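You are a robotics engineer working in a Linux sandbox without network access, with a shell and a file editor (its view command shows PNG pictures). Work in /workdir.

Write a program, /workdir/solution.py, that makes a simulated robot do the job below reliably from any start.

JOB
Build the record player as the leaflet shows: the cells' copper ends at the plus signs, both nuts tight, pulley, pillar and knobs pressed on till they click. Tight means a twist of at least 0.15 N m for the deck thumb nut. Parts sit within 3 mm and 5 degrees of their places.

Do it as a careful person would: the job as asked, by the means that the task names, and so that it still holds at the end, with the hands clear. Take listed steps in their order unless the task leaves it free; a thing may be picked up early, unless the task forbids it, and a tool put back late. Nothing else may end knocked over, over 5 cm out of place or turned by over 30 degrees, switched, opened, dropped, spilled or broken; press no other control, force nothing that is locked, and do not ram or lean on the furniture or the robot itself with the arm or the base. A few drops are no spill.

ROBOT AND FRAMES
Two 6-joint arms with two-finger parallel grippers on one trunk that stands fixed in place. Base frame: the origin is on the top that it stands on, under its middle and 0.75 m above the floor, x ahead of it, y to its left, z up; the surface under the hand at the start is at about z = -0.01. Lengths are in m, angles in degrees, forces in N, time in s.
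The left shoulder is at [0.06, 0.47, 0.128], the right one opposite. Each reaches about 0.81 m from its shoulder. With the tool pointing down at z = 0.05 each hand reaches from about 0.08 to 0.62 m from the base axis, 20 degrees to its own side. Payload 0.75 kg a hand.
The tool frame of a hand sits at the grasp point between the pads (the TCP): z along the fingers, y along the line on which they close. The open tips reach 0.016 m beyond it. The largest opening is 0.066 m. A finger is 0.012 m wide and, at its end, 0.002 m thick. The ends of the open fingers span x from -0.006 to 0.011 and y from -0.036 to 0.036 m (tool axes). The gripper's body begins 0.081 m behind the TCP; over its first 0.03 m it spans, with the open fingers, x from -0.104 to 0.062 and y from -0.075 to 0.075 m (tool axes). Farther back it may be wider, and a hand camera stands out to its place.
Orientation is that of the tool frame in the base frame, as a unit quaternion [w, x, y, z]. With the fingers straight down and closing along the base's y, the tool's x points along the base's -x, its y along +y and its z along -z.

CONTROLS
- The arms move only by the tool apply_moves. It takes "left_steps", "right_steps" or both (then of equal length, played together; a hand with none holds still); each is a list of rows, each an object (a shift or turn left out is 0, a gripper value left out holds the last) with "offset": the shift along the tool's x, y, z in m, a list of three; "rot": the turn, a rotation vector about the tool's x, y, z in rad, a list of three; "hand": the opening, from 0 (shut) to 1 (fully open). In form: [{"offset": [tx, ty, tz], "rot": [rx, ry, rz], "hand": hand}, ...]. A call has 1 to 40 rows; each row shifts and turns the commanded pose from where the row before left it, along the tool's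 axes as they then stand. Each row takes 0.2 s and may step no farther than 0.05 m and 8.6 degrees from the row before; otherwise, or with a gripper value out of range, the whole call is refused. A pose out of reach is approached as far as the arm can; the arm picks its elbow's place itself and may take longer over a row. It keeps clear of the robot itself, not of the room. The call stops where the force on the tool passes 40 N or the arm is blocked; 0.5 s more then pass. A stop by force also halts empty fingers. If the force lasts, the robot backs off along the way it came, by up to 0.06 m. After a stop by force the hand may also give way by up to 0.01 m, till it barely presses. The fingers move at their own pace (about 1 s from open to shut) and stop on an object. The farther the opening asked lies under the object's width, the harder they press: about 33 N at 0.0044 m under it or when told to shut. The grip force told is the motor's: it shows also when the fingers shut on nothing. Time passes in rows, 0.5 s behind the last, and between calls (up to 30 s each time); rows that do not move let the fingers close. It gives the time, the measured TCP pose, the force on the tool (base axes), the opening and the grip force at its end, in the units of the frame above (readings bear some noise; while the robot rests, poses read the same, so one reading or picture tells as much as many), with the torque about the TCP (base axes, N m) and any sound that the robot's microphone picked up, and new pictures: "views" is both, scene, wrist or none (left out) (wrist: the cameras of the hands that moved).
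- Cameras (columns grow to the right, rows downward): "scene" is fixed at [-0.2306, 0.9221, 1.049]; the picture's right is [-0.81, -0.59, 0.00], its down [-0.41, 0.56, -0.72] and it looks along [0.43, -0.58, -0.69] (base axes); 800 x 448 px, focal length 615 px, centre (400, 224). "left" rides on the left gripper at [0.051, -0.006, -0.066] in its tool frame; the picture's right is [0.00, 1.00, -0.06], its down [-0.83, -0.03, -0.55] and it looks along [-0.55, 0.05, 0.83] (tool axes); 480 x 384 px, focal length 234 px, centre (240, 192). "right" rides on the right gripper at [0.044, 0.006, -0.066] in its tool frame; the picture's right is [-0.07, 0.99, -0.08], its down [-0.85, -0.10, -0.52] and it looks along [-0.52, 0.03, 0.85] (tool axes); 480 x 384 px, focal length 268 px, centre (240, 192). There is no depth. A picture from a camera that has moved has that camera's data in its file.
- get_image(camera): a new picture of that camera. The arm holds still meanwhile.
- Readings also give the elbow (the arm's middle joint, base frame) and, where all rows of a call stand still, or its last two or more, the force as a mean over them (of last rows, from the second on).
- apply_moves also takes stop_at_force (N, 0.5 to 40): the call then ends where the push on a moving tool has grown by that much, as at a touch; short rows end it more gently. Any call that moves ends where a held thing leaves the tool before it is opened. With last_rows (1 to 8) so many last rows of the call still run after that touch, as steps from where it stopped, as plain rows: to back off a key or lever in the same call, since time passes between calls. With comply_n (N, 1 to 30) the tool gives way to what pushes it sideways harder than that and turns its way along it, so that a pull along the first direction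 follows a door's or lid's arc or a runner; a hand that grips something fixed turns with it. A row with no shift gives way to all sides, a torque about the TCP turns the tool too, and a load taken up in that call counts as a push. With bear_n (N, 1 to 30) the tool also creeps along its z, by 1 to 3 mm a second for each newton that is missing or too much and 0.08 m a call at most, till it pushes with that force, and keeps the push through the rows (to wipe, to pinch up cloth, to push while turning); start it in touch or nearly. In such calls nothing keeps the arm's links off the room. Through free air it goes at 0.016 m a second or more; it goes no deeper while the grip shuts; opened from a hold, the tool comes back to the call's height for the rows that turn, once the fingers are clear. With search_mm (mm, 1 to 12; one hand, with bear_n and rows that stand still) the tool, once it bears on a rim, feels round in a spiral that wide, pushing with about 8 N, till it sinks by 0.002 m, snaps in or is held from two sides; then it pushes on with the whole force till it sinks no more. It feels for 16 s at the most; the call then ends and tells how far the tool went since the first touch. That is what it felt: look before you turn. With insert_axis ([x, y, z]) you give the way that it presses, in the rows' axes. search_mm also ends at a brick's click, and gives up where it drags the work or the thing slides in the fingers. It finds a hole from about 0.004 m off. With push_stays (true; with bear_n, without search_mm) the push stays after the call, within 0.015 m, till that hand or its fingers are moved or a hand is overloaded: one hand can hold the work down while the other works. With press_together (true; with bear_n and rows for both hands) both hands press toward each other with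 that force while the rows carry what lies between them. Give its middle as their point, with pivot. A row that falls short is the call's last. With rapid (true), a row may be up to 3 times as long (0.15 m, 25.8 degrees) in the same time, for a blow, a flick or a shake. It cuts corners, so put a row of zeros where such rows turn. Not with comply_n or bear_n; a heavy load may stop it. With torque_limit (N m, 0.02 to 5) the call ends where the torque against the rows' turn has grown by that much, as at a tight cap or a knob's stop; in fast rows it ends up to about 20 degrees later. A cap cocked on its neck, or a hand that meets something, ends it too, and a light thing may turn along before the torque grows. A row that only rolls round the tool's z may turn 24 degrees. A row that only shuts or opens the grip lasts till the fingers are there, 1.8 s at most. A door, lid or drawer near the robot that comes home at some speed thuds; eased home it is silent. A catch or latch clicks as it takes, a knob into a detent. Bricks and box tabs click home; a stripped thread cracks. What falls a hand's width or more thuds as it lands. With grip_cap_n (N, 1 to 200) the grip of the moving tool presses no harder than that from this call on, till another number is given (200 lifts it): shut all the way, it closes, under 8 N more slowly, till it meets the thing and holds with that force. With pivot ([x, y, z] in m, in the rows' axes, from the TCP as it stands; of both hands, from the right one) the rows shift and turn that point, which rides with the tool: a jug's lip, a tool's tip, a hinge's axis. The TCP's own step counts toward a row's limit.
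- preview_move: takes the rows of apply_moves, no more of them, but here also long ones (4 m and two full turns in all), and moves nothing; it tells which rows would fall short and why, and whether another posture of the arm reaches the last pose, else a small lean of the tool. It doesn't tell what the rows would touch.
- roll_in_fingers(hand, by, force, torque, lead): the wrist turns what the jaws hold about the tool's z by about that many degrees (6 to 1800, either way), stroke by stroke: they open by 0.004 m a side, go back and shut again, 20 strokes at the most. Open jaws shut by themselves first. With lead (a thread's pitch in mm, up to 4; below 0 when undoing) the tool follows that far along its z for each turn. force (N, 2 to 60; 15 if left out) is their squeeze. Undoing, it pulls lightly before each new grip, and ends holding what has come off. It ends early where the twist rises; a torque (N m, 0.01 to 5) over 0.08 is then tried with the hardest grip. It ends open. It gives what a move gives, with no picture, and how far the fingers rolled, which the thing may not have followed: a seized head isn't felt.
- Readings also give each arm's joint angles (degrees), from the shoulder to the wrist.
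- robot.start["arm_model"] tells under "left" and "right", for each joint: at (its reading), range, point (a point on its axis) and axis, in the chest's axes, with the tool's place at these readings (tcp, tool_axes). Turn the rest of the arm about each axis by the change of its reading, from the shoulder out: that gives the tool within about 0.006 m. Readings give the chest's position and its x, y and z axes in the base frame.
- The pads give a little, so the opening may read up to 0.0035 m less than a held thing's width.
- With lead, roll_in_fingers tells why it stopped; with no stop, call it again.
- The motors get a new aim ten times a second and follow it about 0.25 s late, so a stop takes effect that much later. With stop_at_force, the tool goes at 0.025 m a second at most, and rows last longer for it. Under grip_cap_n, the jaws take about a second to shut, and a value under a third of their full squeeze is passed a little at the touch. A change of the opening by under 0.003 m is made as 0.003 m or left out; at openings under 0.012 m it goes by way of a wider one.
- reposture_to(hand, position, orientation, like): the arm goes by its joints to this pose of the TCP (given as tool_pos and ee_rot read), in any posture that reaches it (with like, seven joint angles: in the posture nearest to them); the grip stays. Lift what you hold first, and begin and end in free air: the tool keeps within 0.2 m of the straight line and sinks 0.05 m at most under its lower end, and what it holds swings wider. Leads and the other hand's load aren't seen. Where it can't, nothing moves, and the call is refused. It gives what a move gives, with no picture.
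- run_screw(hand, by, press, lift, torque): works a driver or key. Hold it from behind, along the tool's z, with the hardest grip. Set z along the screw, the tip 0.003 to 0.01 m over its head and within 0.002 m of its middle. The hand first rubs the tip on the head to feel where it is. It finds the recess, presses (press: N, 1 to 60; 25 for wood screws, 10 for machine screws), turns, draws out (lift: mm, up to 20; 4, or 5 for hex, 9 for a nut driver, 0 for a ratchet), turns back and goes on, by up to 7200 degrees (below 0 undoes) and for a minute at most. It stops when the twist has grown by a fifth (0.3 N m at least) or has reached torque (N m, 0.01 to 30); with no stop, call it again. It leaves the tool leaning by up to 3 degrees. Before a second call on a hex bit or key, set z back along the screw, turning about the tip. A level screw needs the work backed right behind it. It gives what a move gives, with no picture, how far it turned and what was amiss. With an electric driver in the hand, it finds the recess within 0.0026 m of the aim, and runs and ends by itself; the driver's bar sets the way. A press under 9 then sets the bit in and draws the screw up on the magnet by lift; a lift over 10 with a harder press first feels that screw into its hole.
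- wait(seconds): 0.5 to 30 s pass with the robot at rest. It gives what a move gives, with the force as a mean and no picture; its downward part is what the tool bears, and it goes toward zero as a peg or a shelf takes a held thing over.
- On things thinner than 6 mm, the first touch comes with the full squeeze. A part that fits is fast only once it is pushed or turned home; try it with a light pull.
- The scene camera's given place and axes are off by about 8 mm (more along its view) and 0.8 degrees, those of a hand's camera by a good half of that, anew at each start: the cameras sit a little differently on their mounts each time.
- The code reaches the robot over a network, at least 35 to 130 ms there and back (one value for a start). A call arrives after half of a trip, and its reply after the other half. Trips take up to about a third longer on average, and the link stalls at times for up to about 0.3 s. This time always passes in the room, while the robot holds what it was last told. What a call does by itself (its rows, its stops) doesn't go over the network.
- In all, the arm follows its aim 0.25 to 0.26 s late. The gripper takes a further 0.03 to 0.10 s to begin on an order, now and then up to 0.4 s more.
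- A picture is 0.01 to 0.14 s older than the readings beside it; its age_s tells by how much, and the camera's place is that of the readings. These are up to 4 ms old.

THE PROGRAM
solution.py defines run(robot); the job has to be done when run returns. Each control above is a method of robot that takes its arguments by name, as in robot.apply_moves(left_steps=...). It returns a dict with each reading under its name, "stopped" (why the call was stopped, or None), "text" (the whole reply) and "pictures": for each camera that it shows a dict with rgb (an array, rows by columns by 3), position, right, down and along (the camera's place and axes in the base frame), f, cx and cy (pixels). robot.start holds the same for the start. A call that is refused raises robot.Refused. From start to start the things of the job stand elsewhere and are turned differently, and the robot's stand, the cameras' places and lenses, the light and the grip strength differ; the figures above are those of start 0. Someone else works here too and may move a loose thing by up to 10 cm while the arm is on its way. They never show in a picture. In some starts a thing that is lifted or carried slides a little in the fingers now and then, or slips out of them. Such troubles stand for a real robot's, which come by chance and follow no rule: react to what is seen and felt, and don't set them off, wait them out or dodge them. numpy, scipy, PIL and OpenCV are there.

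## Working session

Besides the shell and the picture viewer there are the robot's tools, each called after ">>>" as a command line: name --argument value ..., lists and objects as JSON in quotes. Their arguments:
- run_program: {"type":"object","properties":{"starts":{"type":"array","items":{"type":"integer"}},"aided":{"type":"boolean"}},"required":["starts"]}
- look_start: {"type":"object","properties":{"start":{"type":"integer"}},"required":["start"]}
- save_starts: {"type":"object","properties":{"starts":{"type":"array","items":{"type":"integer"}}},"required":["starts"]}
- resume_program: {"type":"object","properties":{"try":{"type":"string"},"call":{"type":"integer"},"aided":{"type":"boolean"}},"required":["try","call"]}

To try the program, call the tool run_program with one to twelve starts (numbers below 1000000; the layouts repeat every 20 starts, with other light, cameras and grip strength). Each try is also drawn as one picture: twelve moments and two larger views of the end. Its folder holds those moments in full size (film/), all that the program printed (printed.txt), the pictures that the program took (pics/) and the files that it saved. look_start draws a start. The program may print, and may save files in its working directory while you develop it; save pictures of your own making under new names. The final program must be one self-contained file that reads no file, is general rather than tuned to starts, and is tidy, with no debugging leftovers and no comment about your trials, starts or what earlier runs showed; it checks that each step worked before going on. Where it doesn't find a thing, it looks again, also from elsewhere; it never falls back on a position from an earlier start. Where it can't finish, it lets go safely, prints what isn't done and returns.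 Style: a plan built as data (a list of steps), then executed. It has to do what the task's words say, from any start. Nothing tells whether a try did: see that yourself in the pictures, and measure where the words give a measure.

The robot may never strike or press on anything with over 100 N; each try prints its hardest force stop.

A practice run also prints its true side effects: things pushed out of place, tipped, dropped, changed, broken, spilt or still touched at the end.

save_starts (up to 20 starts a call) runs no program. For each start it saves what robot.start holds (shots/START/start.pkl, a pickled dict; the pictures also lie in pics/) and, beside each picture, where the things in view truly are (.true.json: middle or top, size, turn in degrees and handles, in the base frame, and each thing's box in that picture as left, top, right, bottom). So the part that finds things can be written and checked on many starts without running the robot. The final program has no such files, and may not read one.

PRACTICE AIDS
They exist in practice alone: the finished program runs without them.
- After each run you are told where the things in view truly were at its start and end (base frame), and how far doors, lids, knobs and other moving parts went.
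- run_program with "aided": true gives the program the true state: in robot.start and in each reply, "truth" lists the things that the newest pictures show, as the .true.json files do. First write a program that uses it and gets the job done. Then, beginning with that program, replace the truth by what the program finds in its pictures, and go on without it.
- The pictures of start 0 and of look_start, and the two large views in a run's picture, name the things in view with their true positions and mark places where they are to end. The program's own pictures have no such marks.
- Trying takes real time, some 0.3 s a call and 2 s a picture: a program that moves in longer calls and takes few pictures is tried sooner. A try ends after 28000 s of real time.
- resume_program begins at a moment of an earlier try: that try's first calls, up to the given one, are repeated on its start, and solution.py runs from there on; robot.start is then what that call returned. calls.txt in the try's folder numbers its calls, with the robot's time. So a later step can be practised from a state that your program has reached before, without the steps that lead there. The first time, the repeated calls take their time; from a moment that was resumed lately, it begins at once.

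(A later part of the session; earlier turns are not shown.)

```bash
cd /workdir && cat dev/press.py && cat dev/clicks.py && cat dev/build.sh && cat dev/ed.py && python3 dev/press.py 040/123 8 pulley | head -120
```

```text
exec(open('/workdir/dev/core.py').read())
# press.py run/start step : rows of hard presses
r,s=sys.argv[1].split('/'); d=f'/workdir/runs/{r}_start{s}/'
M=records(d+'moves.pkl'); S=records(d+'states.pkl')
st=[x for x in S if x['step']==int(sys.argv[2])+1][0]; part=dict(st['parts'])[sys.argv[3]]
C={'left':Chain((.06,.47,.128)),'right':Chain((.06,-.47,.128))}; last=-9
for i,(n,q0,a0,aims,q,F,T,w,sq,k) in enumerate(M):
    z,se,we,*_=st['arms'][n]; t=se@C[n].tool(q+z)@we; tip=apply(t,(PAD_MIDDLE,0,FINGERTIP))-part[:3,3]
    if norm(tip[:2])<.012 and tip[2]<.017:
        if i>last+1: print(n,'tool x',t[:3,0].round(2),'z',t[:3,2].round(2),'q',np.degrees(q).round())
        last=i; print('  tip',(tip/MM).round(1),'in tool',((tip*(1,1,0))@t[:3,:2]/MM).round(1),'F',F,'dq',np.degrees(q-q0).round(2),'w %.1f'%(w/MM))
import re,glob,sys
for f in sorted(sum((glob.glob(f'/workdir/runs/{r}_start*/out.txt') for r in sys.argv[1:]),[])):
    st=None;out={};push=0;last=None;prevF=0
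    for l in open(f):
        if l.startswith('STEP'): st=int(l.split()[1])
        if st not in (7,8,9,10): continue
        m=re.match(r'\s+c \[(\S+) (\S+) (\S+)\] (\+?)(\S+) (\S+)',l)
        if m:
            push=push+float(m[5]) if m[4] else float(m[5]); last=(float(m[1])**2+float(m[2])**2)**.5
        elif 'picked' in l: out.setdefault(st,[]).append(l.split()[1][0])
        elif 'bore' in l: out.setdefault(st,[]).append(('C' if 'click' in l else 'n')+('p' if '30.0' in l else 't')+l.split()[-1]+'/%d'%push+('~%d'%last if last>2.5 else ''))
        elif 'passed its limit' in l and 'TEXT' in l: out.setdefault(st,[]).append('STOP/%d'%push)
        elif 'truth pulley' in l: out[st].append('z'+l.split(']')[0].split()[-1])
    print(f[14:26].replace('_start','/'),' | '.join(' '.join(v) for v in out.values()))
cd /workdir; python3 - "$@" <<'PY'
import glob,sys
open('solution.py','w').write('\n\n\n'.join(open(f).read().strip('\n') for f in sorted(glob.glob('src/*.py'))+sys.argv[1:])+'\n')
PY
def sub(f,a,b):
    s=open(f).read(); assert s.count(a)==1,(f,a,s.count(a)); open(f,'w').write(s.replace(a,b))
def cut(f,a,b,new):
    s=open(f).read(); i=s.index(a); j=s.index(b,i) if b else len(s); open(f,'w').write(s[:i]+new+s[j:])
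right tool x [-0.64 -0.72 -0.26] z [ 0.19  0.19 -0.96] q [48. 46. 51. -0. 68. -3.]
  tip [  1.8  -0.5 -15. ] in tool [-0.8 -1.7] F [0.7 0.2 2.2] dq [ 0.28  0.88  7.19 -0.81 -8.    0.4 ] w 27.3
  tip [  0.8  -0.5 -21.9] in tool [-0.2 -0.9] F [11.3 11.6 -1.4] dq [ 0.04 -0.18  1.71  0.11 -1.8   0.1 ] w 27.3
  tip [  0.5  -0.4 -20.7] in tool [-0.1 -0.6] F [ 6.5  7.2 -3.8] dq [ 0.03 -0.41  0.59 -0.02 -0.51  0.3 ] w 27.3
  tip [  1.2   0.4 -15.6] in tool [-1.1 -0.6] F [-0.2 -0.1 -4.3] dq [ 0.03  0.01 -0.99 -0.09  0.91 -0.5 ] w 27.3
  tip [ -0.2  -0.7 -18.6] in tool [ 0.6 -0.4] F [ 5.1  5.5 -1.6] dq [ 0.02 -0.3   1.14  0.01 -0.76  0.2 ] w 27.3
  tip [  1.6   1.3 -17.9] in tool [-2.  -0.3] F [-5.2 -5.8 -0.4] dq [-0.02  0.16 -0.31  0.09 -0.43  0.1 ] w 27.3
  tip [  1.6   1.4 -19.6] in tool [-2.  -0.2] F [ 3.4  4.4 10.9] dq [ 0.01 -0.07  0.49  0.   -0.58 -0.1 ] w 27.3
  tip [  1.9   1.5 -19.3] in tool [-2.3 -0.4] F [ -9.2 -10.9  -1. ] dq [-0.02  0.48 -1.03 -0.01  0.98  0.2 ] w 27.3
  tip [  2.3   1.7 -19.4] in tool [-2.7 -0.6] F [-7.6 -8.6  1.5] dq [ 0.01  0.28 -0.54 -0.1   0.42  0.1 ] w 27.3
  tip [  3.1   2.1 -19. ] in tool [-3.5 -0.9] F [-6.1 -5.9  4.5] dq [-0.07  0.   -0.02  0.11 -0.22  0.  ] w 27.3
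  tip [  3.2   2.1 -19.1] in tool [-3.5 -0.9] F [-0.4 -0.8  6.9] dq [-0.    0.06 -0.11  0.    0.11  0.  ] w 27.3
  tip [  3.1   2.1 -19.2] in tool [-3.5 -0.9] F [-5.3 -5.3  7.1] dq [ 0.01  0.    0.01  0.    0.01 -0.4 ] w 27.3
  tip [  0.3  -0.6 -20.3] in tool [ 0.2 -0.6] F [12.5 13.2 -2.2] dq [ 0.09 -0.84  1.75 -0.2  -0.73  0.4 ] w 27.3
  tip [  0.5  -0.  -15.3] in tool [-0.3 -0.4] F [-1.1  0.8 -4.8] dq [-0.01 -0.16 -0.66  0.1   0.72 -0.6 ] w 27.3
  tip [  0.   -0.3 -19.6] in tool [ 0.2 -0.2] F [1.8 2.7 1.2] dq [-0.01  0.02  0.79  0.1  -0.81  0.2 ] w 27.3
  tip [  0.9  -0.6 -19.4] in tool [-0.1 -1.1] F [-8.3 -9.2 -1.5] dq [-0.05 -0.01  0.   -0.09 -0.09  0.2 ] w 27.3
  tip [  0.2  -0.5 -25. ] in tool [ 0.2 -0.5] F [-2.7 -1.6  0.1] dq [ 0.04  0.    1.11  0.08 -1.29 -0.3 ] w 27.3
  tip [  0.5  -0.3 -25.4] in tool [-0.1 -0.6] F [-8.7 -9.6 -1. ] dq [-0.01  0.43 -0.78 -0.    0.7   0.3 ] w 27.3
  tip [  0.4  -0.2 -29. ] in tool [-0.2 -0.4] F [3.1 4.3 3.7] dq [ 0.02  0.04  0.64  0.01 -0.83  0.1 ] w 27.3
  tip [  1.1   0.6 -29.1] in tool [-1.1 -0.4] F [-7.5 -8.6  0.1] dq [-0.02  0.01  0.06  0.09 -0.35 -0.5 ] w 27.3
  tip [  1.    0.7 -29.1] in tool [-1.1 -0.3] F [-4.2 -4.2  2.4] dq [ 0.01  0.   -0.    0.   -0.   -0.2 ] w 27.3
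  tip [  1.    0.7 -29.2] in tool [-1.1 -0.3] F [-6.7 -7.7  5.1] dq [ 0.    0.01  0.   -0.   -0.    0.1 ] w 27.3
  tip [  1.    0.7 -29.2] in tool [-1.1 -0.3] F [-3.4 -2.   6.6] dq [0.  0.  0.  0.  0.  0.1] w 27.3
  tip [  1.    0.7 -29.3] in tool [-1.1 -0.3] F [-5.8 -7.2  7.3] dq [ 0.    0.01  0.   -0.   -0.    0.  ] w 27.3
  tip [  1.    0.7 -29.2] in tool [-1.1 -0.2] F [-0.6 -0.9  2.8] dq [ 0.01 -0.   -0.01  0.   -0.01 -0.3 ] w 27.3
  tip [  1.3   0.4 -29.2] in tool [-1.1 -0.7] F [-0.52 -0.32  1.21] dq [-0.01 -0.    0.   -0.1   0.    0.1 ] w 38.4
  tip [ 1.   0.6 -9. ] in tool [-1.1 -0.4] F [ 0.8  1.7 -4.1] dq [-0.03 -1.05 -1.92  0.12  2.81  0.  ] w 38.4
right tool x [0.36 0.9  0.24] z [ 0.09  0.22 -0.97] q [ 47.  45.  48.   5.  73. 155.]
  tip [ 0.2  0.5 12. ] in tool [ 0.5 -0. ] F [-10.4  -9.9  -1.4] dq [-0.01  1.09 -0.7  -0.    0.31  0.  ] w 12.1
  tip [ 0.8  1.2 15.9] in tool [1.3 0.3] F [10.3 12.5  0.6] dq [-0.09 -0.73  0.78  0.3  -0.9  -0.6 ] w 12.1
  tip [ 1.2  0.7 12.9] in tool [1.1 0.8] F [-1.3 -1.9  1.3] dq [ 0.01  0.24  0.08 -0.2  -0.14  0.5 ] w 12.1
  tip [ 1.9  1.8 11.4] in tool [2.3 1.1] F [6.1 6.  8.5] dq [-0.   -0.13  0.65  0.1  -1.04 -0.4 ] w 12.1
  tip [ 3.   2.8 11.2] in tool [3.6 1.7] F [-10.3  -9.5  -1.3] dq [-0.05  0.81 -1.53  0.09  1.06  0.5 ] w 12.1
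  tip [ 2.9  2.9 11.2] in tool [3.7 1.6] F [-0.3 -0.2  3.9] dq [ 0.01  0.   -0.    0.   -0.    0.4 ] w 12.1
  tip [ 3.1  3.2 11.2] in tool [4.  1.7] F [-1.1 -0.7  5.4] dq [ 0.01  0.01 -0.    0.   -0.1  -0.4 ] w 12.1
  tip [ 3.1  3.2 11.2] in tool [4.  1.7] F [5.3 5.2 8.2] dq [ 0.    0.01  0.   -0.   -0.    0.2 ] w 12.1
  tip [ 1.   0.4 16.2] in tool [0.7 0.8] F [11.1 11.7  0.4] dq [ 0.02 -1.15  1.15 -0.2   0.02 -0.7 ] w 12.1
  tip [-1.   1.4 12.7] in tool [ 0.9 -1.5] F [ 0.1 -0.4  1.4] dq [ 0.15  0.17  0.3   0.18 -0.19  0.7 ] w 12.1
  tip [ 0.2  1.7 11.3] in tool [ 1.6 -0.5] F [3.6 5.  8.9] dq [ 0.01  0.02  0.28 -0.2  -0.63 -0.6 ] w 12.1
  tip [ 0.4  2.  11.4] in tool [ 1.9 -0.3] F [-3.  -4.2  2.6] dq [-0.07 -0.    0.01  0.21 -0.09  0.3 ] w 12.1
  tip [ 0.7  2.2 11.2] in tool [ 2.2 -0.2] F [-3.9 -3.9  2.1] dq [-0.04  0.16 -0.26  0.12  0.16  0.3 ] w 12.1
  tip [ 0.7  2.3 11.2] in tool [ 2.3 -0.2] F [-7.6 -7.7  3.6] dq [ 0.01 -0.01  0.03 -0.03 -0.06  0.1 ] w 12.1
  tip [ 1.   2.3 11.1] in tool [2.4 0.1] F [0.5 1.4 7.5] dq [-0.02  0.15 -0.27 -0.01  0.21  0.  ] w 12.1
right tool x [0.36 0.9  0.24] z [ 0.09  0.22 -0.97] q [ 47.  45.  49.   5.  73. 155.]
  tip [-0.2 -0.7 11.2] in tool [-0.7  0.1] F [ -9.  -10.4  -0.9] dq [ 0.07  0.56  0.06 -0.11  0.23  0.7 ] w 12.1
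  tip [ 0.5  0.9 15.9] in tool [1.  0.1] F [-0.5  1.2 -4. ] dq [-0.01 -0.3  -0.21  0.2  -0.11 -0.5 ] w 12.1
  tip [ 1.   0.8 13.1] in tool [1.1 0.7] F [1.8 1.1 2.6] dq [ 0.   -0.01  0.58 -0.1  -0.72  0.7 ] w 12.1
  tip [ 1.4  1.5 11.3] in tool [1.8 0.8] F [-0.4  0.   4.2] dq [-0.01  0.04  0.31  0.1  -0.56 -0.7 ] w 12.1
  tip [ 1.5  1.4 11.1] in tool [1.8 0.9] F [-9.8 -9.4 -0.7] dq [-0.02  0.31 -0.61 -0.01  0.58  0.4 ] w 12.1
  tip [ 1.7  1.5 11.2] in tool [1.9 1. ] F [-5.  -5.5  2.2] dq [-0.    0.04 -0.07 -0.    0.02  0.2 ] w 12.1
  tip [ 1.6  1.5 11.2] in tool [1.9 1. ] F [-5.4 -5.9  3.9] dq [-0.   0.1 -0.2 -0.   0.2  0. ] w 12.1
  tip [ 1.7  1.3 11.1] in tool [1.8 1.1] F [-7.7 -8.2  4.4] dq [ 0.01  0.17 -0.35 -0.09  0.37  0.3 ] w 12.1
  tip [ 1.7  1.5 11. ] in tool [2. 1.] F [-3.6 -3.4 10.5] dq [ 0.01  0.    0.02  0.   -0.08 -0.1 ] w 12.1
  tip [ 0.2  0.7 15.2] in tool [ 0.7 -0.1] F [10.  10.8  0.6] dq [ 0.01 -0.45 -0.    0.1   0.57 -0.9 ] w 12.1
  tip [ 0.3 -0.5 12.9] in tool [-0.3  0.5] F [ 2.7  4.2 -1.4] dq [-0.01 -0.29  0.98 -0.2  -0.78  0.5 ] w 12.1
  tip [-0.1 -0.6  7.3] in tool [-0.6  0.1] F [2.3 3.6 2.3] dq [ 0.01 -0.01  1.11  0.1  -1.13 -0.5 ] w 12.1
  tip [ 0.1 -0.3  5.3] in tool [-0.2  0.2] F [0.6 1.3 1.8] dq [ 0.   -0.01  0.42  0.   -0.58 -0.5 ] w 12.1
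  tip [0.8 1.2 4.8] in tool [1.3 0.3] F [3.8 5.8 5.7] dq [ 0.02  0.06  0.07  0.11 -0.51  0.3 ] w 12.1
  tip [-0.1 -0.1  4.4] in tool [-0.1 -0. ] F [-6.9 -6.   5.3] dq [-0.02 -0.01  0.01 -0.01  0.41  0.4 ] w 12.1
  tip [0.  0.2 4.3] in tool [ 0.2 -0. ] F [-3.2 -1.8 11.1] dq [-0.02  0.02  0.01  0.09 -0.1   0.3 ] w 12.1
  tip [0.2 0.2 4.2] in tool [0.2 0.1] F [-5.4 -5.1 14.8] dq [ 0.02  0.03 -0.05 -0.1   0.03 -0.1 ] w 12.1
  tip [ 0.  -0.3  3.9] in tool [-0.2  0.1] F [ 0.9  0.7 21. ] dq [ 0.01  0.14 -0.26 -0.09  0.37  0.2 ] w 12.1
  tip [-0.8 -1.3 -2.4] in tool [-1.5 -0.3] F [ 1.   0.2 21.5] dq [-0.01  0.51  0.15 -0.    0.04 -0.1 ] w 11.8
  tip [-1.2 -1.9 -2. ] in tool [-2.2 -0.4] F [-1.9 -1.7  0.7] dq [-0.01 -0.03 -0.05 -0.    0.26 -0.2 ] w 11.5
  tip [ 1.8 -2.8 -2. ] in tool [-1.9  2.7] F [3.5  3.   3.72] dq [-0.2   0.02  0.01 -0.2  -0.4   0.1 ] w 23.6
right tool x [0.48 0.84 0.24] z [ 0.12  0.21 -0.97] q [ 48.  45.  48.   2.  73. 164.]
  tip [ 1.3  3.4 14.7] in tool [ 3.5 -0.6] F [2.8 4.6 3. ] dq [ 0.01  0.17  0.31  0.1  -0.18 -0.6 ] w 5.6
  tip [ 1.5  2.9 14.7] in tool [ 3.2 -0.2] F [10.2  9.9  1.8] dq [-0.04 -0.26  0.51 -0.01 -0.41  0.4 ] w 5.6
  tip [ 1.1  2.9 14.6] in tool [ 3.  -0.5] F [ 9.3 10.4  1.2] dq [-0.   -0.13  0.28  0.1  -0.2   0.2 ] w 5.6
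  tip [ 0.7  2.5 14.4] in tool [ 2.4 -0.6] F [1.7 2.  1.5] dq [-0.    0.01 -0.02 -0.    0.18  0.  ] w 5.6
  tip [ 0.5  2.3 14.4] in tool [ 2.2 -0.7] F [1.7 2.1 3.6] dq [ 0.   -0.04  0.05 -0.    0.02  0.  ] w 5.6
  tip [ 0.6  2.4 14.2] in tool [ 2.4 -0.7] F [3.1 2.6 4.8] dq [ 0.01 -0.01  0.07  0.   -0.12  0.  ] w 5.6
  tip [ 0.1  1.7 14.3] in tool [ 1.5 -0.8] F [-0.5  0.9  6.7] dq [-0.01  0.01 -0.08 -0.    0.32  0.  ] w 5.6
  tip [ 0.2  1.7 14.1] in tool [ 1.6 -0.7] F [ 2.9  5.5 11.3] dq [ 0.02 -0.02  0.08 -0.09 -0.11  0.  ] w 5.6
  tip [-0.1  1.6 14. ] in tool [ 1.3 -0.9] F [-2.1 -1.2 12.2] dq [ 0.01  0.06 -0.12  0.    0.2   0.  ] w 5.6
  tip [-0.2  1.6 13.9] in tool [ 1.2 -1. ] F [ 7.8 10.7 21.4] dq [ 0.01 -0.05  0.12  0.   -0.1   0.  ] w 5.6
  tip [-0.3  1.6 13.8] in tool [ 1.2 -1. ] F [ 7.9  8.6 25. ] dq [ 0.05  0.    0.01 -0.12  0.01  0.2 ] w 5.6
  tip [-0.4  1.5 13.8] in tool [ 1.  -1.1] F [-4.1 -3.6 24.5] dq [ 0.    0.   -0.02  0.    0.08 -0.2 ] w 5.6
  tip [-0.4  1.3 14.9] in tool [ 0.9 -1. ] F [-3.9 -3.8  0. ] dq [-0.05 -0.02 -0.18  0.11  0.23  0.1 ] w 5.6
right tool x [0.48 0.84 0.24] z [ 0.12  0.21 -0.97] q [ 48.  45.  48.   2.  73. 165.]
  tip [ 1.1  2.5 15.2] in tool [ 2.7 -0.3] F [11.2 12.6  0.5] dq [ 0.07 -0.11  0.9   0.02 -0.5  -0.4 ] w 5.6
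  tip [ 0.6  2.5 14.6] in tool [ 2.4 -0.7] F [ 7.2  8.5 -0.5] dq [ 0.   -0.15  0.4   0.1  -0.28  0.2 ] w 5.9
  tip [ 0.3  2.2 14.5] in tool [ 2.  -0.9] F [ 9.7 10.5  2.5] dq [-0.02 -0.41  0.82  0.09 -0.67  0.1 ] w 5.6
  tip [-1.   0.6 14.6] in tool [ 0.  -1.2] F [-3.5 -3.4 -0.6] dq [ 0.01 -0.01 -0.1  -0.1   0.66  0.2 ] w 5.6
  tip [-1.1  0.3 14.3] in tool [-0.3 -1.1] F [-2.9 -3.3  2.3] dq [-0.01 -0.03  0.08 -0.   -0.    0.  ] w 5.6
  tip [-0.8  0.4 14.1] in tool [-0.1 -0.9] F [-0.5  0.3  4.9] dq [-0.01  0.03  0.01 -0.   -0.1  -0.1 ] w 5.6
  tip [-1.1 -0.5 14. ] in tool [-0.9 -0.7] F [-3.2 -1.8  4.5] dq [-0.03 -0.02  0.02 -0.01  0.23  0.1 ] w 5.6
  tip [-1.6 -0.8 13.6] in tool [-1.5 -1. ] F [-2.3 -1.9  9.3] dq [-0.02 -0.07  0.19  0.09 -0.03 -0.1 ] w 5.6
  tip [-1.4 -0.6 13.5] in tool [-1.2 -0.9] F [ 3.7  6.3 16.1] dq [ 0.   -0.08  0.2   0.   -0.27  0.1 ] w 5.6
  tip [-1.7 -0.8 13.4] in tool [-1.5 -1. ] F [-3.6 -2.9 15.5] dq [ 0.01  0.02 -0.05  0.    0.14  0.  ] w 5.6
  tip [-1.7 -0.7 13.3] in tool [-1.4 -1.1] F [ 6.8  9.2 26. ] dq [ 0.01 -0.06  0.14  0.   -0.18  0.  ] w 5.6
  tip [-1.9 -0.8 13.4] in tool [-1.6 -1.2] F [-1.6 -2.8 24.9] dq [ 0.01  0.03 -0.07  0.    0.12 -0.3 ] w 5.6
  tip [-2.2 -1.  13.3] in tool [-1.9 -1.4] F [-6.6 -6.4 26.4] dq [ 0.01 -0.01 -0.    0.    0.1   0.1 ] w 5.6
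  tip [-2.5 -0.9 13.3] in tool [-2.  -1.7] F [ 1.4  3.1 32.3] dq [ 0.03  0.01 -0.03  0.01  0.07  0.  ] w 5.6
right tool x [0.32 0.92 0.24] z [ 0.08  0.22 -0.97] q [ 47.  46.  47.   5.  75. 153.]
  tip [-0.2  3.1 14.7] in tool [ 2.7 -1.2] F [1.2 1.4 2. ] dq [-0.19  0.23  0.08  0.1  -0.24 -0.6 ] w 5.9
  tip [-0.2  3.  14.6] in tool [ 2.7 -1.3] F [10.3 12.4  2.5] dq [-0.02 -0.73  1.5   0.09 -1.38  0.2 ] w 5.9
  tip [-1.3  1.7 14.7] in tool [ 1.2 -1.8] F [-1.4 -2.2  0. ] dq [ 0.02 -0.14  0.18 -0.09  0.3   0.3 ] w 5.9
  tip [-1.6  1.3 14.8] in tool [ 0.7 -1.9] F [-4.4 -4.1 -0.1] dq [-0.05  0.02 -0.07  0.12  0.22  0.1 ] w 5.9
  tip [-1.6  1.4 14.9] in tool [ 0.7 -2. ] F [-0.1  0.7  0.9] dq [-0.03 -0.01 -0.    0.09  0.    0.  ] w 5.9
  tip [-1.1  1.3 14.3] in tool [ 0.8 -1.5] F [6.  8.2 7.6] dq [ 0.    0.01  0.11 -0.1  -0.2   0.  ] w 5.9
  tip [-2.4 -0.6 14.2] in tool [-1.4 -2. ] F [-5.6 -5.6  5.4] dq [-0.05  0.03 -0.13 -0.01  0.76  0.1 ] w 5.9
  tip [-1.9  0.1 13.7] in tool [-0.5 -1.8] F [ 3.1  5.  12.6] dq [ 0.02  0.05  0.04  0.   -0.29 -0.2 ] w 5.9
  tip [-2.3 -0.3 13.6] in tool [-1. -2.] F [-1.7 -1.3 15. ] dq [ 0.   -0.01  0.02 -0.    0.13  0.2 ] w 5.9
  tip [-2.1 -0.1 13.2] in tool [-0.8 -1.9] F [ 5.6  7.1 23.1] dq [ 0.   -0.09  0.27  0.   -0.33 -0.2 ] w 5.9
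  tip [-2.3 -0.4 13.1] in tool [-1.2 -2. ] F [-2.  -0.2 22.8] dq [ 0.02 -0.    0.   -0.09  0.1   0.  ] w 5.9
  tip [-2.6 -0.5 13. ] in tool [-1.3 -2.2] F [ 1.1  3.1 27.1] dq [-0.02  0.02 -0.02  0.1   0.07  0.2 ] w 5.9
  tip [-2.6 -0.4 12.9] in tool [-1.3 -2.3] F [ 3.3  3.1 33.2] dq [ 0.04  0.01 -0.   -0.09 -0.   -0.1 ] w 5.9
```

```bash
cd /workdir && python3 dev/clicks.py 033 034 035 036 037 038 040 | cut -c1-220; grep -n "PULLEY" -A6 src/20_kit.py | head -60
```

```text
033/61/ r Cp22/21 | r np18/25 z63.0 Ct20/29 | r Cp16/14 | r Cp23/27
033/63/ r Cp19/19 | r Cp16/17 | r Cp22/27 | r Cp20/21
033/64/ r Cp16/18 | r Cp16/17 | r Cp18/23 | r Cp23/25
033/69/ r Cp15/13 | r Cp19/20 | r Cp14/17 | r Cp16/14
033/71/ r Cp24/25 | r Cp19/23 | r Cp15/13 | r Cp14/14
033/75/ r Cp18/23 | r Cp15/21 | r r Cp16/14 | r Cp22/26
033/76/ r r Cp24/25 | r Cp13/14 | r r Cp13/16 | r Cp15/13
033/77/ r Cp10/13 | r Cp17/19 | r np19/35 Ct22/25 | r Cp20/20
033/78/ r Cp24/43 | r Cp16/20~3 | r r Cp14/18 | r l Cp14/11
033/79/ r r Cp26/28 | r np15/30~11 r Cp18/23~3 | r Cp21/29 | r Cp14/14
034/60/ 
034/62/ r Cp26/30 | r Cp16/20 | r Cp18/25 | r Cp17/14
034/65/ r Cp18/19 | r Cp18/32 | r Cp20/21 | r Cp13/7
034/66/ 
034/67/ r Cp18/24 | r Cp16/18 | r np22/27 | r Cp20/25
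034/68/ r Cp22/21 | r np19/35~4 z62.0 Ct25/41 | r Cp27/28 | r Cp21/21
034/70/ r Cp16/14 | r Cp26/36 | r l Cp19/20 | r Cp18/19
034/72/ r Cp18/24 | r np13/21 z62.7 Ct16/20 | r Cp15/17 | r Cp13/13
034/73/ r Cp17/20 | r Cp19/23 | r Cp14/14 | r Cp20/20
034/74/ r Cp19/28 | r Cp20/28 | r Cp18/19 | r Cp18/21
035/80/ r np32/38 Ct18/21 | l np25/46 z62.9 Ct24/29 | r Cp19/19 | r Cp20/19
035/81/ r Cp22/27 | r np28/47 z63.0 Ct18/23 | r Cp21/20 | r Cp20/19
035/82/ r Cp20/22 | r Cp17/26 | r Cp19/25 | r Cp14/12
035/83/ r Cp16/13 | r Cp11/14 | r Cp18/20 | r Cp21/25
035/84/ r Cp18/21 | r Cp22/32 | r Cp16/14 | r Cp23/38
035/85/ r Cp9/6 | r Cp19/28 | r Cp15/17 | r Cp19/26
035/87/ r Cp16/17 | r Cp19/24 | r Cp17/18 | r np18/18 Ct26/28
035/88/ r Cp19/16 | r Cp22/21 | r Cp12/7 | r Cp22/27
035/89/ r Cp18/31 | r Cp18/20 | r Cp20/21 | r Cp16/19
036/90/ r Cp16/19 | r Cp15/18 | r Cp21/25 | r Cp21/25
036/91/ r Cp22/28 | r r Cp17/22~2 | r Cp20/36 | r Cp14/14
036/92/ r Cp19/21 | r r Cp14/16~3 | r Cp19/21 | r Cp24/25
036/93/ r Cp24/28 | r np24/33~5 z62.1 Ct30/34 | r Cp16/17 | r Cp14/14
036/94/ r Cp21/39 | r Cp17/20 | r Cp25/29 | r Cp13/13
036/95/ r Cp18/19 | r Cp13/14 | r Cp19/20 | r Cp16/12
036/96/ r r Cp21/20 | r np18/38 z62.3 Ct24/28 | r r Cp20/20 | r Cp15/14
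036/97/ r Cp18/21 | r Cp20/22 | r Cp14/14 | r Cp15/12
036/98/ r Cp19/26 | r Cp14/19 | r l Cp17/21 | r l Cp19/24
036/99/ r l Cp18/22 | r Cp17/23~2 | r Cp20/28 | r Cp15/18
037/110 r Cp12/14 | r Cp21/26 | r l Cp14/12 | r Cp16/30
037/111 r Cp18/23 | r Cp14/14 | r Cp18/18 | r Cp22/26
037/112 r Cp14/14 | r Cp16/34~3 | r Cp11/14 | r Cp16/14
037/113 r Cp13/17 | r Cp18/38 | r Cp16/13 | r Cp22/27
037/114 r Cp22/26 | r Cp14/21 | r Cp14/14 | r Cp14/13
037/115 r Cp18/19 | r Cp17/18 | r Cp21/25 | r Cp26/28
037/116 r r Cp23/25 | r np17/24 Ct21/41 | r r Cp8/6 | r Cp21/28
037/117 r Cp17/20 | r np16/36~4 Ct31/45 | r Cp17/25 | r Cp16/14
037/118 
037/119 r r Cp13/12 | r Cp16/17 | r Cp26/28 | r Cp20/27
038/100 r l Cp17/26 | l np23/50~6 nt18/39~20 Ct33/48 | r Cp21/28 | r Cp13/13
038/101 r Cp18/18 | r Cp13/13 | r np20/28 | r Cp19/19
038/102 r Cp13/13 | r Cp16/29 | r Cp16/14 | r Cp20/26
038/103 r Cp25/28 | r Cp14/17 | r Cp20/28 | r Cp20/27
038/104 r Cp28/32 | r Cp20/26 | r Cp13/14 | r Cp23/27
038/105 r Cp18/38 | r Cp19/41~2 | r Cp20/28 | r Cp18/19
038/106 r Cp22/27 | r Cp16/28~2 | r Cp18/20 | r Cp10/7
038/107 r Cp20/26 | r Cp14/16 | r Cp18/17 | r Cp16/17
038/109 r Cp13/14 | r Cp18/27 | r Cp18/21 | r Cp17/18
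038/138 r Cp13/18 | r Cp17/25 | r l Cp18/20 | r l Cp11/13
040/123 r Cp22/21 | r np22/32 z61.8 STOP/50 z61.8 nt32/59~4 z61.8 nt33/55~4 z61.8 | r Cp19/28 | r Cp17/18
040/143 r Cp18/21 | r Cp21/25 | r Cp19/26 | r Cp25/26
149:PULLEY = Kind("pulley", ring(6.9, 12, 1.9, "brass"), around_or_by_ends(0, 12, 14, 3.5), "brass", (0, 0, 7, 7),
150-              (0, 40, 90), (0, 20, 90), two_way=True)
151-WEIGHT = Kind("counterweight", ring(8.85, 13.8, 3.05, "brass"), around_or_by_ends(0, 13.8, 18, 3.0), "brass",
152-              (0, 0, 7, 9), (0, 67, 90), (0, 90), two_way=True)
153-KNOB = Kind(
154-    "knob",
155-    turned_from((0, 0, None), (3, 0, "brown"), (10.8, 0, "brown"), (10.8, 16, "brown"), (0, 16, None), rounding=1.6),
--
179:KINDS = (SPEAKER, MOTOR, CELL, NUT, PULLEY, WEIGHT, KNOB, IDLER, PILLAR, PLATTER, TONE_ARM, STAND)
```

```bash
cd /workdir && cat src/20_kit.py && cat dev/log.py && cat dev/harness.py && cat dev/extra.py && cat full.py
```

```text
# ---------------------------------------------------------------------------
# The kit at its nominal size (mm); the deck's axes are the case's when it is on
# ---------------------------------------------------------------------------

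# Colours against the board's grey: log red/green, log blue/green and log brightness; means, then spreads.
PAINTS = {
    "grey": ((0.0, 0.0, 0.0), (0.05, 0.05, 0.25)),
    "cream": ((0.06, -0.15, 0.55), (0.05, 0.06, 0.2)),
    "wood": ((0.43, -0.42, -0.1), (0.08, 0.12, 0.3)),
    "pine": ((0.29, -0.47, -0.3), (0.08, 0.1, 0.4)),
    "black": ((0.05, -0.06, -1.0), (0.06, 0.09, 0.4)),
    "dark": ((0.03, -0.03, -0.75), (0.05, 0.06, 0.3)),
    "steel": ((0.05, -0.06, 0.2), (0.06, 0.08, 0.45)),
    "brass": ((0.27, -0.85, -0.3), (0.08, 0.22, 0.35)),
    "copper": ((0.58, -0.62, -0.5), (0.12, 0.2, 0.35)),
    "brown": ((0.28, -0.18, -0.65), (0.09, 0.1, 0.35)),
    "red": ((0.82, -0.07, -0.35), (0.24, 0.13, 0.35)),
    "teal": ((-0.53, -0.02, -0.25), (0.14, 0.08, 0.35)),
    "blue": ((-0.11, 0.28, -1.0), (0.1, 0.14, 0.45)),
}

FLOOR, RIM, DECK_TOP, DECK_THICKNESS = 10, 45, 50.4, 4
BOARD_HALF, BOARD_THICKNESS = (430, 180), 12
STUDS = ((122, -82), (-122, 82))
HOLDERS = ((-60, 36), (-60, -36))
KNOB_SHAFTS = ((36, -80), (76, -80))
MOTOR_AXIS, SPEAKER_AXIS = (61.5, 65.8), (70, -20)
PILLAR_AXIS, IDLER_AXIS, PLATTER_AXIS = (108, 55), (37.5, 65.8), (-35, 5)
ARM_REST, TUBE_HEIGHT, BOSS_TOP = (108, -12.2), 9, 43.7


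def build_board(shape):
    shape.spacing = 15
    return shape.block((*np.negative(BOARD_HALF), -BOARD_THICKNESS), (*BOARD_HALF, 0), "grey")


def build_case(shape):
    shape.spacing = 5
    shape.tray((0, 0), (140, 100), 8, 3.6, FLOOR, RIM, "wood").solid((0, 0, FLOOR / 2), (132, 92, FLOOR / 2))
    shape.spacing = 3
    for x, y in HOLDERS:
        shape.tray((x, y), (29.6, 16.9), 3.4, FLOOR, FLOOR, 20.3, "black")
        for sign, paint in ((42, "red"), (-42, "black")):
            shape.polygon([(x + sign + 9 * i, y + 9 * j, FLOOR) for i, j in SQUARE])
            for i, j in SQUARE:
                shape.patch((x + sign + 5.5 * i, y + 5.5 * j, FLOOR), (2, 2), paint, 0.6)
    for x, y in STUDS:
        shape.block((x - 10, y - 10, FLOOR), (x + 10, y + 10, RIM), "pine")
        shape.lathe([(3, RIM, "steel"), (3, 63, "steel"), (0, 63, None)], (x, y, 0), rounding=1)
    for axis, outer, inner, top in ((MOTOR_AXIS, 18.3, 15.5, 18), (SPEAKER_AXIS, 17.6, 14.2, 16)):
        shape.lathe([(outer + 5, FLOOR, None), (outer, FLOOR, "black"), (outer, top, "black"), (inner, top, "black"),
                     (inner, FLOOR, None), (0, FLOOR, None)], (*axis, 0), filled=False)
    return shape


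def build_deck(shape):
    shape.spacing = 6
    shape.block((-140, -100, -DECK_THICKNESS), (140, 100, 0), "cream")
    shape.spacing = 2
    for axis, radius in ((STUDS[0], 3.3), (STUDS[1], 3.3), (MOTOR_AXIS, 6.4), (PILLAR_AXIS, 4.9)):
        shape.circle((*axis, 0), radius)
    for hole in np.array(list(itertools.product(range(-4, 5), repeat=2))):
        if hole @ hole < 18:
            shape.circle((*(SPEAKER_AXIS + 5.21 * hole), 0), 1.2, least=4, widths=(5.2, 5.2), crease=0.4)
    shape.lathe([(15, 0, None), (11.8, 0, "steel"), (11.8, 14.4, "steel"), (10.3, 15.9, "steel"), (0, 15.9, None)],
                (*PLATTER_AXIS, 0)).circle((*PLATTER_AXIS, 15.9), 10.3)
    for axis, collar, top in ((IDLER_AXIS, 4.8, 14.4), (KNOB_SHAFTS[0], 2.9, 11.8), (KNOB_SHAFTS[1], 2.9, 11.8)):
        shape.lathe([(9, 0, None), (5.9, 0, "steel"), (5.9, collar, "steel"), (2.9, collar, "steel"),
                     (2.9, top, "steel"), (0, top, None)], (*axis, 0), rounding=0.5)
    x, y = ARM_REST
    shape.block((x - 7.5, y - 3.55, 0), (x + 7.5, y + 3.55, 20.8), "black")
    for side in (1, -1):
        shape.block((x + 4.5 * side, y - 3.55, 20.8), (x + 7.5 * side, y + 3.55, 29), "black")
    return shape


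def build_tone_arm(shape):
    shape.lathe([(0, 0, "steel"), (9, 0, "steel"), (9, 18, "steel"), (0, 18, None)], rounding=0.5)
    shape.lathe([(3, -91, "steel"), (3, -8.5, None)], (0, 0, TUBE_HEIGHT), EY)
    shape.lathe([(4, 8.5, "steel"), (4, 16, "steel"), (2.9, 16, "steel"), (2.9, 34.4, "steel"), (0, 34.4, None)],
                (0, 0, TUBE_HEIGHT), EY, rounding=0.4)
    return shape.block((-7.5, -113.6, 1), (7.5, -91, 13.3), "red", rounding=0.6)


def turned_from(*profile, rounding=0.6):
    return lambda shape: shape.lathe(profile, rounding=rounding)


def ring(radius, height, bore, paint):
    return turned_from((0, 0, None), (bore, 0, paint), (radius, 0, paint), (radius, height, paint),
                       (bore, height, None), (0, height, None))


@dataclass(frozen=True)
class Hold:
    """A portion of a part that the fingers can take across its axis."""
    middle: tuple
    width: float
    bite: float                 # how far the fingertips reach beyond the middle
    axis: tuple = (0, 0, 1)
    one_way: bool = False       # the fingers close along the portion's x only
    spare: bool = False         # good only for taking the part out of a tight spot


def around_or_by_ends(low, high, width, bite):
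    middle = (0, 0, (low + high) / 2)
    return (Hold(middle, width, bite), Hold(middle, high - low, 4, (1, 0, 0), one_way=True, spare=True),
            Hold(middle, width, bite - 4, spare=True))


@dataclass(frozen=True)
class Kind:
    name: str
    build: object
    holds: tuple = ()
    paint: str = None           # the colour that gives it away
    mark: tuple = None          # the middle and the radius of that colour
    tilts: tuple = (0,)         # the ways it may lie: turns about its y axis, in degrees
    rests: tuple = (0,)         # the tilts at which it may be set down
    nods: tuple = ()            # more ways it may lie: turns about its x axis
    is_round: bool = True       # the same all round its z axis
    two_way: bool = False       # the same upside down
    rim: tuple = None           # the radius and the height of a circle that shows from above
    kilos: float = 0.0


BOARD = Kind("board", build_board)
CASE = Kind("case", build_case)
DECK = Kind("deck", build_deck, (Hold((*PLATTER_AXIS, 8), 23.4, 5.3, one_way=True),), rests=(), is_round=False,
            kilos=0.2)
SPEAKER = Kind(
    "speaker",
    turned_from((0, 0, "steel"), (14, 0, "steel"), (14, 17, "steel"), (26, 17, "steel"), (26, 27, "steel"),
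                (23, 27, "dark"), (23, 28, "dark"), (0, 28, None), rounding=1.0),
    (Hold((0, 0, 22), 52, 8),), "dark", (0, 0, 24, 20), (0, 25, 57, 180), (0, 57), rim=(25, 27), kilos=0.06)
MOTOR = Kind(
    "motor",
    turned_from((0, 0, "steel"), (14.8, 0, "steel"), (14.8, 11.2, "blue"), (14.8, 21, "steel"), (14.8, 30, "steel"),
                (5, 30, "steel"), (5, 44, "steel"), (2, 44, "steel"), (2, 53, "steel"), (0, 53, None), rounding=1.0),
    (Hold((0, 0, 21), 30, 7), Hold((0, 0, 21), 30, 3, spare=True)), "blue", (0, 0, 16, 24), (0, 25, 90), (0, 90),
    rim=(15, 30), kilos=0.06)
CELL = Kind(
    "cell",
    turned_from((0, -25, "teal"), (12.8, -25, "teal"), (12.8, 9.2, "copper"), (12.8, 24, "copper"), (0, 24, None),
                rounding=1.2),
    around_or_by_ends(-25, 25, 26, 6), "teal", (0, 0, -8, 14), (70, 90, 110, 0, 180), (90,), kilos=0.06)
NUT = Kind("nut", ring(12.1, 12, 2.8, "brass"), around_or_by_ends(0, 12, 25, 3.5), "brass", (0, 0, 7, 12),
           (0, 28, 55, 90), (0, 25), two_way=True, rim=(12, 11))
PULLEY = Kind("pulley", ring(6.9, 12, 1.9, "brass"), around_or_by_ends(0, 12, 14, 3.5), "brass", (0, 0, 7, 7),
              (0, 40, 90), (0, 20, 90), two_way=True)
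WEIGHT = Kind("counterweight", ring(8.85, 13.8, 3.05, "brass"), around_or_by_ends(0, 13.8, 18, 3.0), "brass",
              (0, 0, 7, 9), (0, 67, 90), (0, 90), two_way=True)
KNOB = Kind(
    "knob",
    turned_from((0, 0, None), (3, 0, "brown"), (10.8, 0, "brown"), (10.8, 16, "brown"), (0, 16, None), rounding=1.6),
    (*around_or_by_ends(0, 16, 22, 5.5), Hold((0, 0, 8), 22, -3, spare=True)), "brown", (0, 0, 9, 11),
    (0, 28, 55, 90, 180), (0, 90), rim=(10.5, 15))
IDLER = Kind(
    "idler",
    turned_from((0, 0, "red"), (15.9, 0, "red"), (15.9, 9, "red"), (11.2, 9, "steel"), (11.2, 9.8, "steel"),
                (2.7, 9.8, None), (0, 9.8, None), rounding=0.5),
    (Hold((0, 0, 5), 32, 2.5),), "red", (0, 0, 7, 20), (0, 25, 90, 180), (0, 90))
PILLAR = Kind(
    "pillar",
    turned_from((0, 0, "steel"), (4.3, 0, "steel"), (4.3, 10, "dark"), (10.9, 10, "dark"), (10.9, 26, "dark"),
                (2.8, 26, "steel"), (2.8, 40, "steel"), (0, 40, None)),
    (Hold((0, 0, 18), 22, 5.3), Hold((0, 0, 18), 22, 2.2, spare=True)), "dark", (0, 0, 18, 11), (0, 75, 90, 105), (90,))
PLATTER = Kind(
    "platter",
    turned_from((0, 0, "steel"), (77.9, 0, "steel"), (77.9, 8.5, "steel"), (73.8, 8.5, "dark"), (73.8, 10, "dark"),
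                (18.6, 10, "steel"), (18.6, 22, "steel"), (2.5, 22, "steel"), (2.5, 25, "steel"), (0, 25, None),
                rounding=1.2),
    (Hold((0, 0, 16), 38, 3.4),), "dark", (0, 0, 10, 75), (0, 8), rim=(76, 9), kilos=0.25)
TONE_ARM = Kind("tone arm", build_tone_arm,
                (Hold((0, 0, 9), 18, 6, one_way=True), Hold((0, -35, TUBE_HEIGHT), 6, 4, (0, 1, 0), spare=True)),
                "red", (0, -102, 8, 10), (0, 90, -90), (0, 25, -25, 90), (-8, -4, 4, 8), is_round=False)
STAND = Kind("pillar's stand", lambda shape: shape.block((-12, -12, 0), (12, 12, 12), "cream").circle((0, 0, 12), 5.5),
             (), "cream", (0, 0, 9, 13), is_round=False)
KINDS = (SPEAKER, MOTOR, CELL, NUT, PULLEY, WEIGHT, KNOB, IDLER, PILLAR, PLATTER, TONE_ARM, STAND)
import sys
CTX=dict(ref=None,tag='',n=0,t=0,b=None,pic=-1)
def mm(v): return '['+' '.join('%.1f'%x for x in np.ravel(v)/MM)+']'
def nn(v): return '['+' '.join('%.1f'%x for x in np.ravel(v))+']'
class Tap:
    def __init__(s,r): s.r=r; s.start=r.start; s.Refused=r.Refused
    def __getattr__(s,k):
        def f(**a):
            CTX['n']+=1; rep=getattr(s.r,k)(**a); CTX['t']=rep.get('t',CTX['t'])
            if rep.get('truth'): CTX['truth']=rep['truth']
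            if k!='get_image':
                odd=[l for l in rep['text'].splitlines() if not l.startswith(('left_','right_','left joints','right joints','chest','t:','truth','{','Moved','Done','moved'))and l.strip()]
                for l in odd:
                    key=''.join(c for c in l if not c.isdigit())
                    if 'heard' in l.lower() or 'click' in l or rep['stopped'] or key not in CTX: say('   TEXT',l.replace('; the commanded pose is now the measured one','')[:200]); CTX[key]=1
            return rep
        return f
def wrapm(cls,name,after=None,before=None):
    old=getattr(cls,name)
    def f(*a,**k):
        s=None
        try: s=before(*a,**k) if before else None
        except Exception as e: say('HOOK',name,repr(e))
        r=old(*a,**k)
        try: after and after(s,r,*a,**k)
        except Exception as e: say('HOOK',name,repr(e))
        return r
    setattr(cls,name,f)
_fit=fit_shape
def fit_shape(*a,**k):
    CTX['fit']=r=_fit(*a,**k); CTX['best']=max(CTX.get('best',0),r.support); return r
_rec=recognise
def recognise(*a,**k):
    r=_rec(*a,**k); CTX['score']=r[0]; return r
def _pic(s,v,arm):
    b=CTX['b']; CTX['pic']+=1
    keep(CTX['tag'],v,joints=v.joints,held=arm.held and arm.held.kind.name,grip=arm.grip,truth=CTX.get('truth'),unit=b.scene and b.scene.unit,parts=b.scene and [(p.kind.name,p.pose) for p in b.scene.parts])
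wrapm(Arm,'picture',_pic)
def _nudge(s,r,arm,aims,force=0):
    if CTX['ref'] is not None: say('      c',mm(arm.tool[:3,3]-CTX['ref'][:3,3]),('+' if np.ndim(aims)==1 else '')+'%.0f'%force,'%.0f'%arm.force[2])
wrapm(Arm,'nudge',_nudge)
def _b(self,arm,mouth,*a): CTX['ref']=mouth; CTX['pecks']=0
for _n in ('peck','run_up'): wrapm(Builder,_n,lambda s,r,*a:CTX.update(pecks=CTX.get('pecks',0)+1))
wrapm(Builder,'feel_in',lambda s,r,self,arm,mouth,*a:say('  IN' if r else '  NOT IN','pecks',CTX['pecks'],'at',mm(arm.tool[:3,3]-mouth[:3,3]),'lean %.0f'%(angle(mouth[:3,2],-EZ)/DEG)),_b)
def _adv0(arm,*a):
    if CTX['ref'] is None: CTX['ref']=arm.tool
    return arm.tool,arm.clicks
def _adv1(s,r,arm,goal,limit=TOUCH,way=-EZ):
    if sys._getframe(2).f_code.co_name in ('press','tamp'): say('  bore',limit,'click' if arm.clicks>s[1] else '','went %.1f left %.1f F %.0f'%((arm.tool-s[0])[:3,3]@way/MM,r/MM,-arm.force@way))
wrapm(Arm,'lower',_adv1,_adv0)
wrapm(Handler,'travel',None,lambda *a,**k:CTX.update(ref=None))
wrapm(Scene,'measure',lambda s,r,self,part,*a:say('  measure',part.kind.name,'' if r else 'FAILED','%.2f'%(CTX['best'] if part.kind in OUTLINES else CTX['score']),'moved',mm(part.middle-s),'tilt %.0f'%(angle(part.pose[:3,2],EZ)/DEG),'pic',CTX['pic']),lambda self,part,*a:(CTX.update(best=0),part.middle)[1])
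wrapm(Scene,'find_again',lambda s,r,self,part,*a:say('  find_again',part.kind.name,r,'moved',mm(part.middle-s),'pic',CTX['pic']),lambda self,part,*a:part.middle)
wrapm(Builder,'rise',lambda s,r,self,step,part:r is not None and (say('  rise %.1f'%(r/MM)),tell(self,part.kind.name)))
wrapm(Handler,'follow_up',lambda s,r,self,arm,part,*a:say('    follow',mm(part.middle-s),'%.2f'%CTX['fit'].support,'pic',CTX['pic']),lambda self,arm,part,*a:part.middle)
wrapm(Handler,'pick',lambda s,r,self,arm,part,hold,grip:say('  picked',arm.name,'lean %.0f'%(angle(arm.tool[:3,2],-EZ)/DEG),'off',mm((arm.grip@grip)[:3,3]),'w %.1f/%.1f %.0fN'%(arm.opening/MM,hold.width*self.scene.unit/MM,arm.squeeze)))
wrapm(Handler,'put_down',None,lambda self,arm,where:say('  put down at',mm(where[:3,3]),'tilt %.0f'%(angle(where[:3,2],EZ)/DEG)))
wrapm(Handler,'check_grip',lambda s,r,self,arm,view:say('    grip moved',mm(apply(arm.grip,np.multiply(arm.hold.middle,self.scene.unit))-apply(s,np.multiply(arm.hold.middle,self.scene.unit))),nn(rotvec(arm.grip[:3,:3]@s[:3,:3].T)/DEG),'pic',CTX['pic']),lambda self,arm,view:arm.grip)
wrapm(Scene,'sight',lambda s,r,self,th,views:say('    sight',th.kind.name,'%.2f'%CTX['fit'].support,mm(apply(th.pose@inverse(s)-np.eye(4),views[0].tool[:3,3]))),lambda self,th,views:th.pose)
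def _step(self,step):
    CTX['tag']=step.what; say('STEP',PLAN.index(step),step.what,'call',CTX['n'],'t',CTX['t'],'real %d'%(time.time()-CTX.setdefault('t0',time.time())))
    d=dump(self.scene,self.arms)
    if 'dumped' in CTX: del d['odds'],d['clutter']
    CTX['dumped']=1
    with open('states.pkl','ab') as f: pickle.dump(dict(d,step=PLAN.index(step),call=CTX['n']),f)
wrapm(Builder,'carry_out',None,_step)
_send2=Arm.send
def send(self,aims,*a,**k):
    try: _send2(self,aims,*a,**k)
    finally:
        if 'torque_limit' in k or CTX.get('tightening'): say('      n roll %.1f twist %.2f'%(self.joints[5]/DEG,self.twist),nn(self.force),'w%.1f %.0fN'%(self.opening/MM,self.squeeze),mm(apply(self.tool,BETWEEN_PADS)))
Arm.send=send
wrapm(Builder,'tighten',lambda s,r,self,arm,nut,last,idle,*a:(say('  tighten %.2f idle %.2f'%(r,idle),'after %.0f deg'%((arm.joints[5]-s)/DEG),'x %.1f w %.1f'%((apply(inverse(arm.tool),nut.middle)[0]-PAD_MIDDLE)/MM,arm.opening/MM)),CTX.update(tightening=0)),lambda self,arm,*a:(CTX.update(tightening=1),arm.joints[5])[1])
wrapm(Handler,'__init__',None,lambda self,r:CTX.update(b=self))
def print(*a,file=None,_p=print):
    if file: _p(*a,file=file)
    else: say('>>',*a)
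def which_start(robot):
    return next(n for n in range(20) if np.allclose(pickle.load(open(f'/workdir/shots/{n}/start.pkl','rb'))['left_tool_pos'],robot.start['left_tool_pos'],atol=3e-4))
def tell(b,name,arm=None):
    if arm: arm.picture()
    T=CTX.get('truth') or []; c=[t for t in T if 'case' in t['name']] or CTX.get('case'); CTX['case']=c
    for t in T:
        if t['name'].endswith({'knob':'cap','deck':'plate','idler':'wheel'}.get(name,name)) and c and norm(np.subtract(t['centre'],c[0]['centre']))<.16:
            M=inverse(pose(np.r_[c[0]['centre'][:2],c[0]['foot_top_z'][0]],turn(EZ*c[0]['yaw']*DEG)))
            say('  truth',name,nn(apply(M,t['centre'])/b.scene.unit),'tilt',t['tilt'],'yaw',t['yaw'],'case',c[0]['centre'][:2],c[0]['yaw'])
import pickle, time
np.set_printoptions(precision=2,suppress=True,linewidth=200)
def say(*a):
    with open('out.txt','a') as f: print(*a,file=f)
def restore(arms,d):
    sc=Scene.__new__(Scene); s=d['unit']/MM; sc.unit=d['unit']; K={k.name:k for k in KINDS+(CASE,DECK)}
    sc.shapes={k:k.build(Shape(s,max(2.0,k.mark[3]/20))) for k in KINDS}
    sc.parts=[Thing(K[n],sc.shapes.get(K[n]) or K[n].build(Shape(s)),p) for n,p in d['parts']]; sc.case,sc.deck=sc.parts[:2]
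    sc.board=Thing(BOARD,BOARD.build(Shape(s)),d['board']); sc.table=sc.board.pose[2,3]-12*sc.unit
    L=Shape(); L.solids=d['leaf'][0]; sc.fixtures=[sc.board,Thing(None,L,d['leaf'][1]),robot_body(arms)]
    sc.palette=Palette.__new__(Palette); sc.palette.odds=d['odds'].astype(np.float32); sc.palette.grey={}
    for a in arms: a.zero_error,a.stand_error,a.wrist_error,a.mount,sc.palette.grey[a]=d['arms'][a.name]
    sc.clutter=d.get('clutter'); sc.built=[sc.parts[i] for i in d.get('built',[0])]
    sc.outlooks={}
    for a in arms:
        o=a.opening; a.opening=FULL_OPENING; v=HandView(a,a.robot.start['pictures'][a.name]); a.opening=o; sc.outlooks[a]=v.seen_from(v.tool)
    return sc
_send=Arm.send
def send(self,aims,*a,**k):
    q0,a0=self.joints,self.aim
    try: _send(self,aims,*a,**k)
    finally:
        with open('moves.pkl','ab') as f: pickle.dump((self.name,q0,a0,np.array(aims),self.joints,self.force,self.torque,self.opening,self.squeeze,k),f)
Arm.send=send
def keep(tag,view,**extra):
    with open('views.pkl','ab') as f: pickle.dump(dict(tag=tag,hand=view.arm.name,rgb=view.rgb,f=view.focal,pose=view.pose,tool=view.tool,free=view.free,opening=view.opening,**extra),f)
def dump(sc,arms):
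    return dict(built=[sc.parts.index(p) for p in sc.built],arms={a.name:(a.zero_error,a.stand_error,a.wrist_error,a.mount,sc.palette.grey[a]) for a in arms},clutter=sc.clutter.astype(np.float32),unit=sc.unit,board=sc.board.pose,leaf=(sc.fixtures[1].shape.solids,sc.fixtures[1].pose),parts=[(p.kind.name,p.pose) for p in sc.parts],odds=sc.palette.odds.astype(np.float16))
wrapm(Builder,'run_up',lambda s,r,self,arm,*a:(arm.picture(),say('    after run_up pic',CTX['pic'],'w %.1f %.0fN'%(arm.opening/MM,arm.squeeze),'F',nn(arm.force))))
wrapm(Handler,'let_go',None,lambda self,arm,*a:arm.held.kind is WEIGHT and (arm.picture(),say('    before let_go pic',CTX['pic'],'w %.1f %.0fN'%(arm.opening/MM,arm.squeeze),'F',nn(arm.force))))
_run=run
def run(robot):
    _run(Tap(robot)); say('END',CTX['n'],'t',CTX['t'],'cpu %d'%time.process_time())
```

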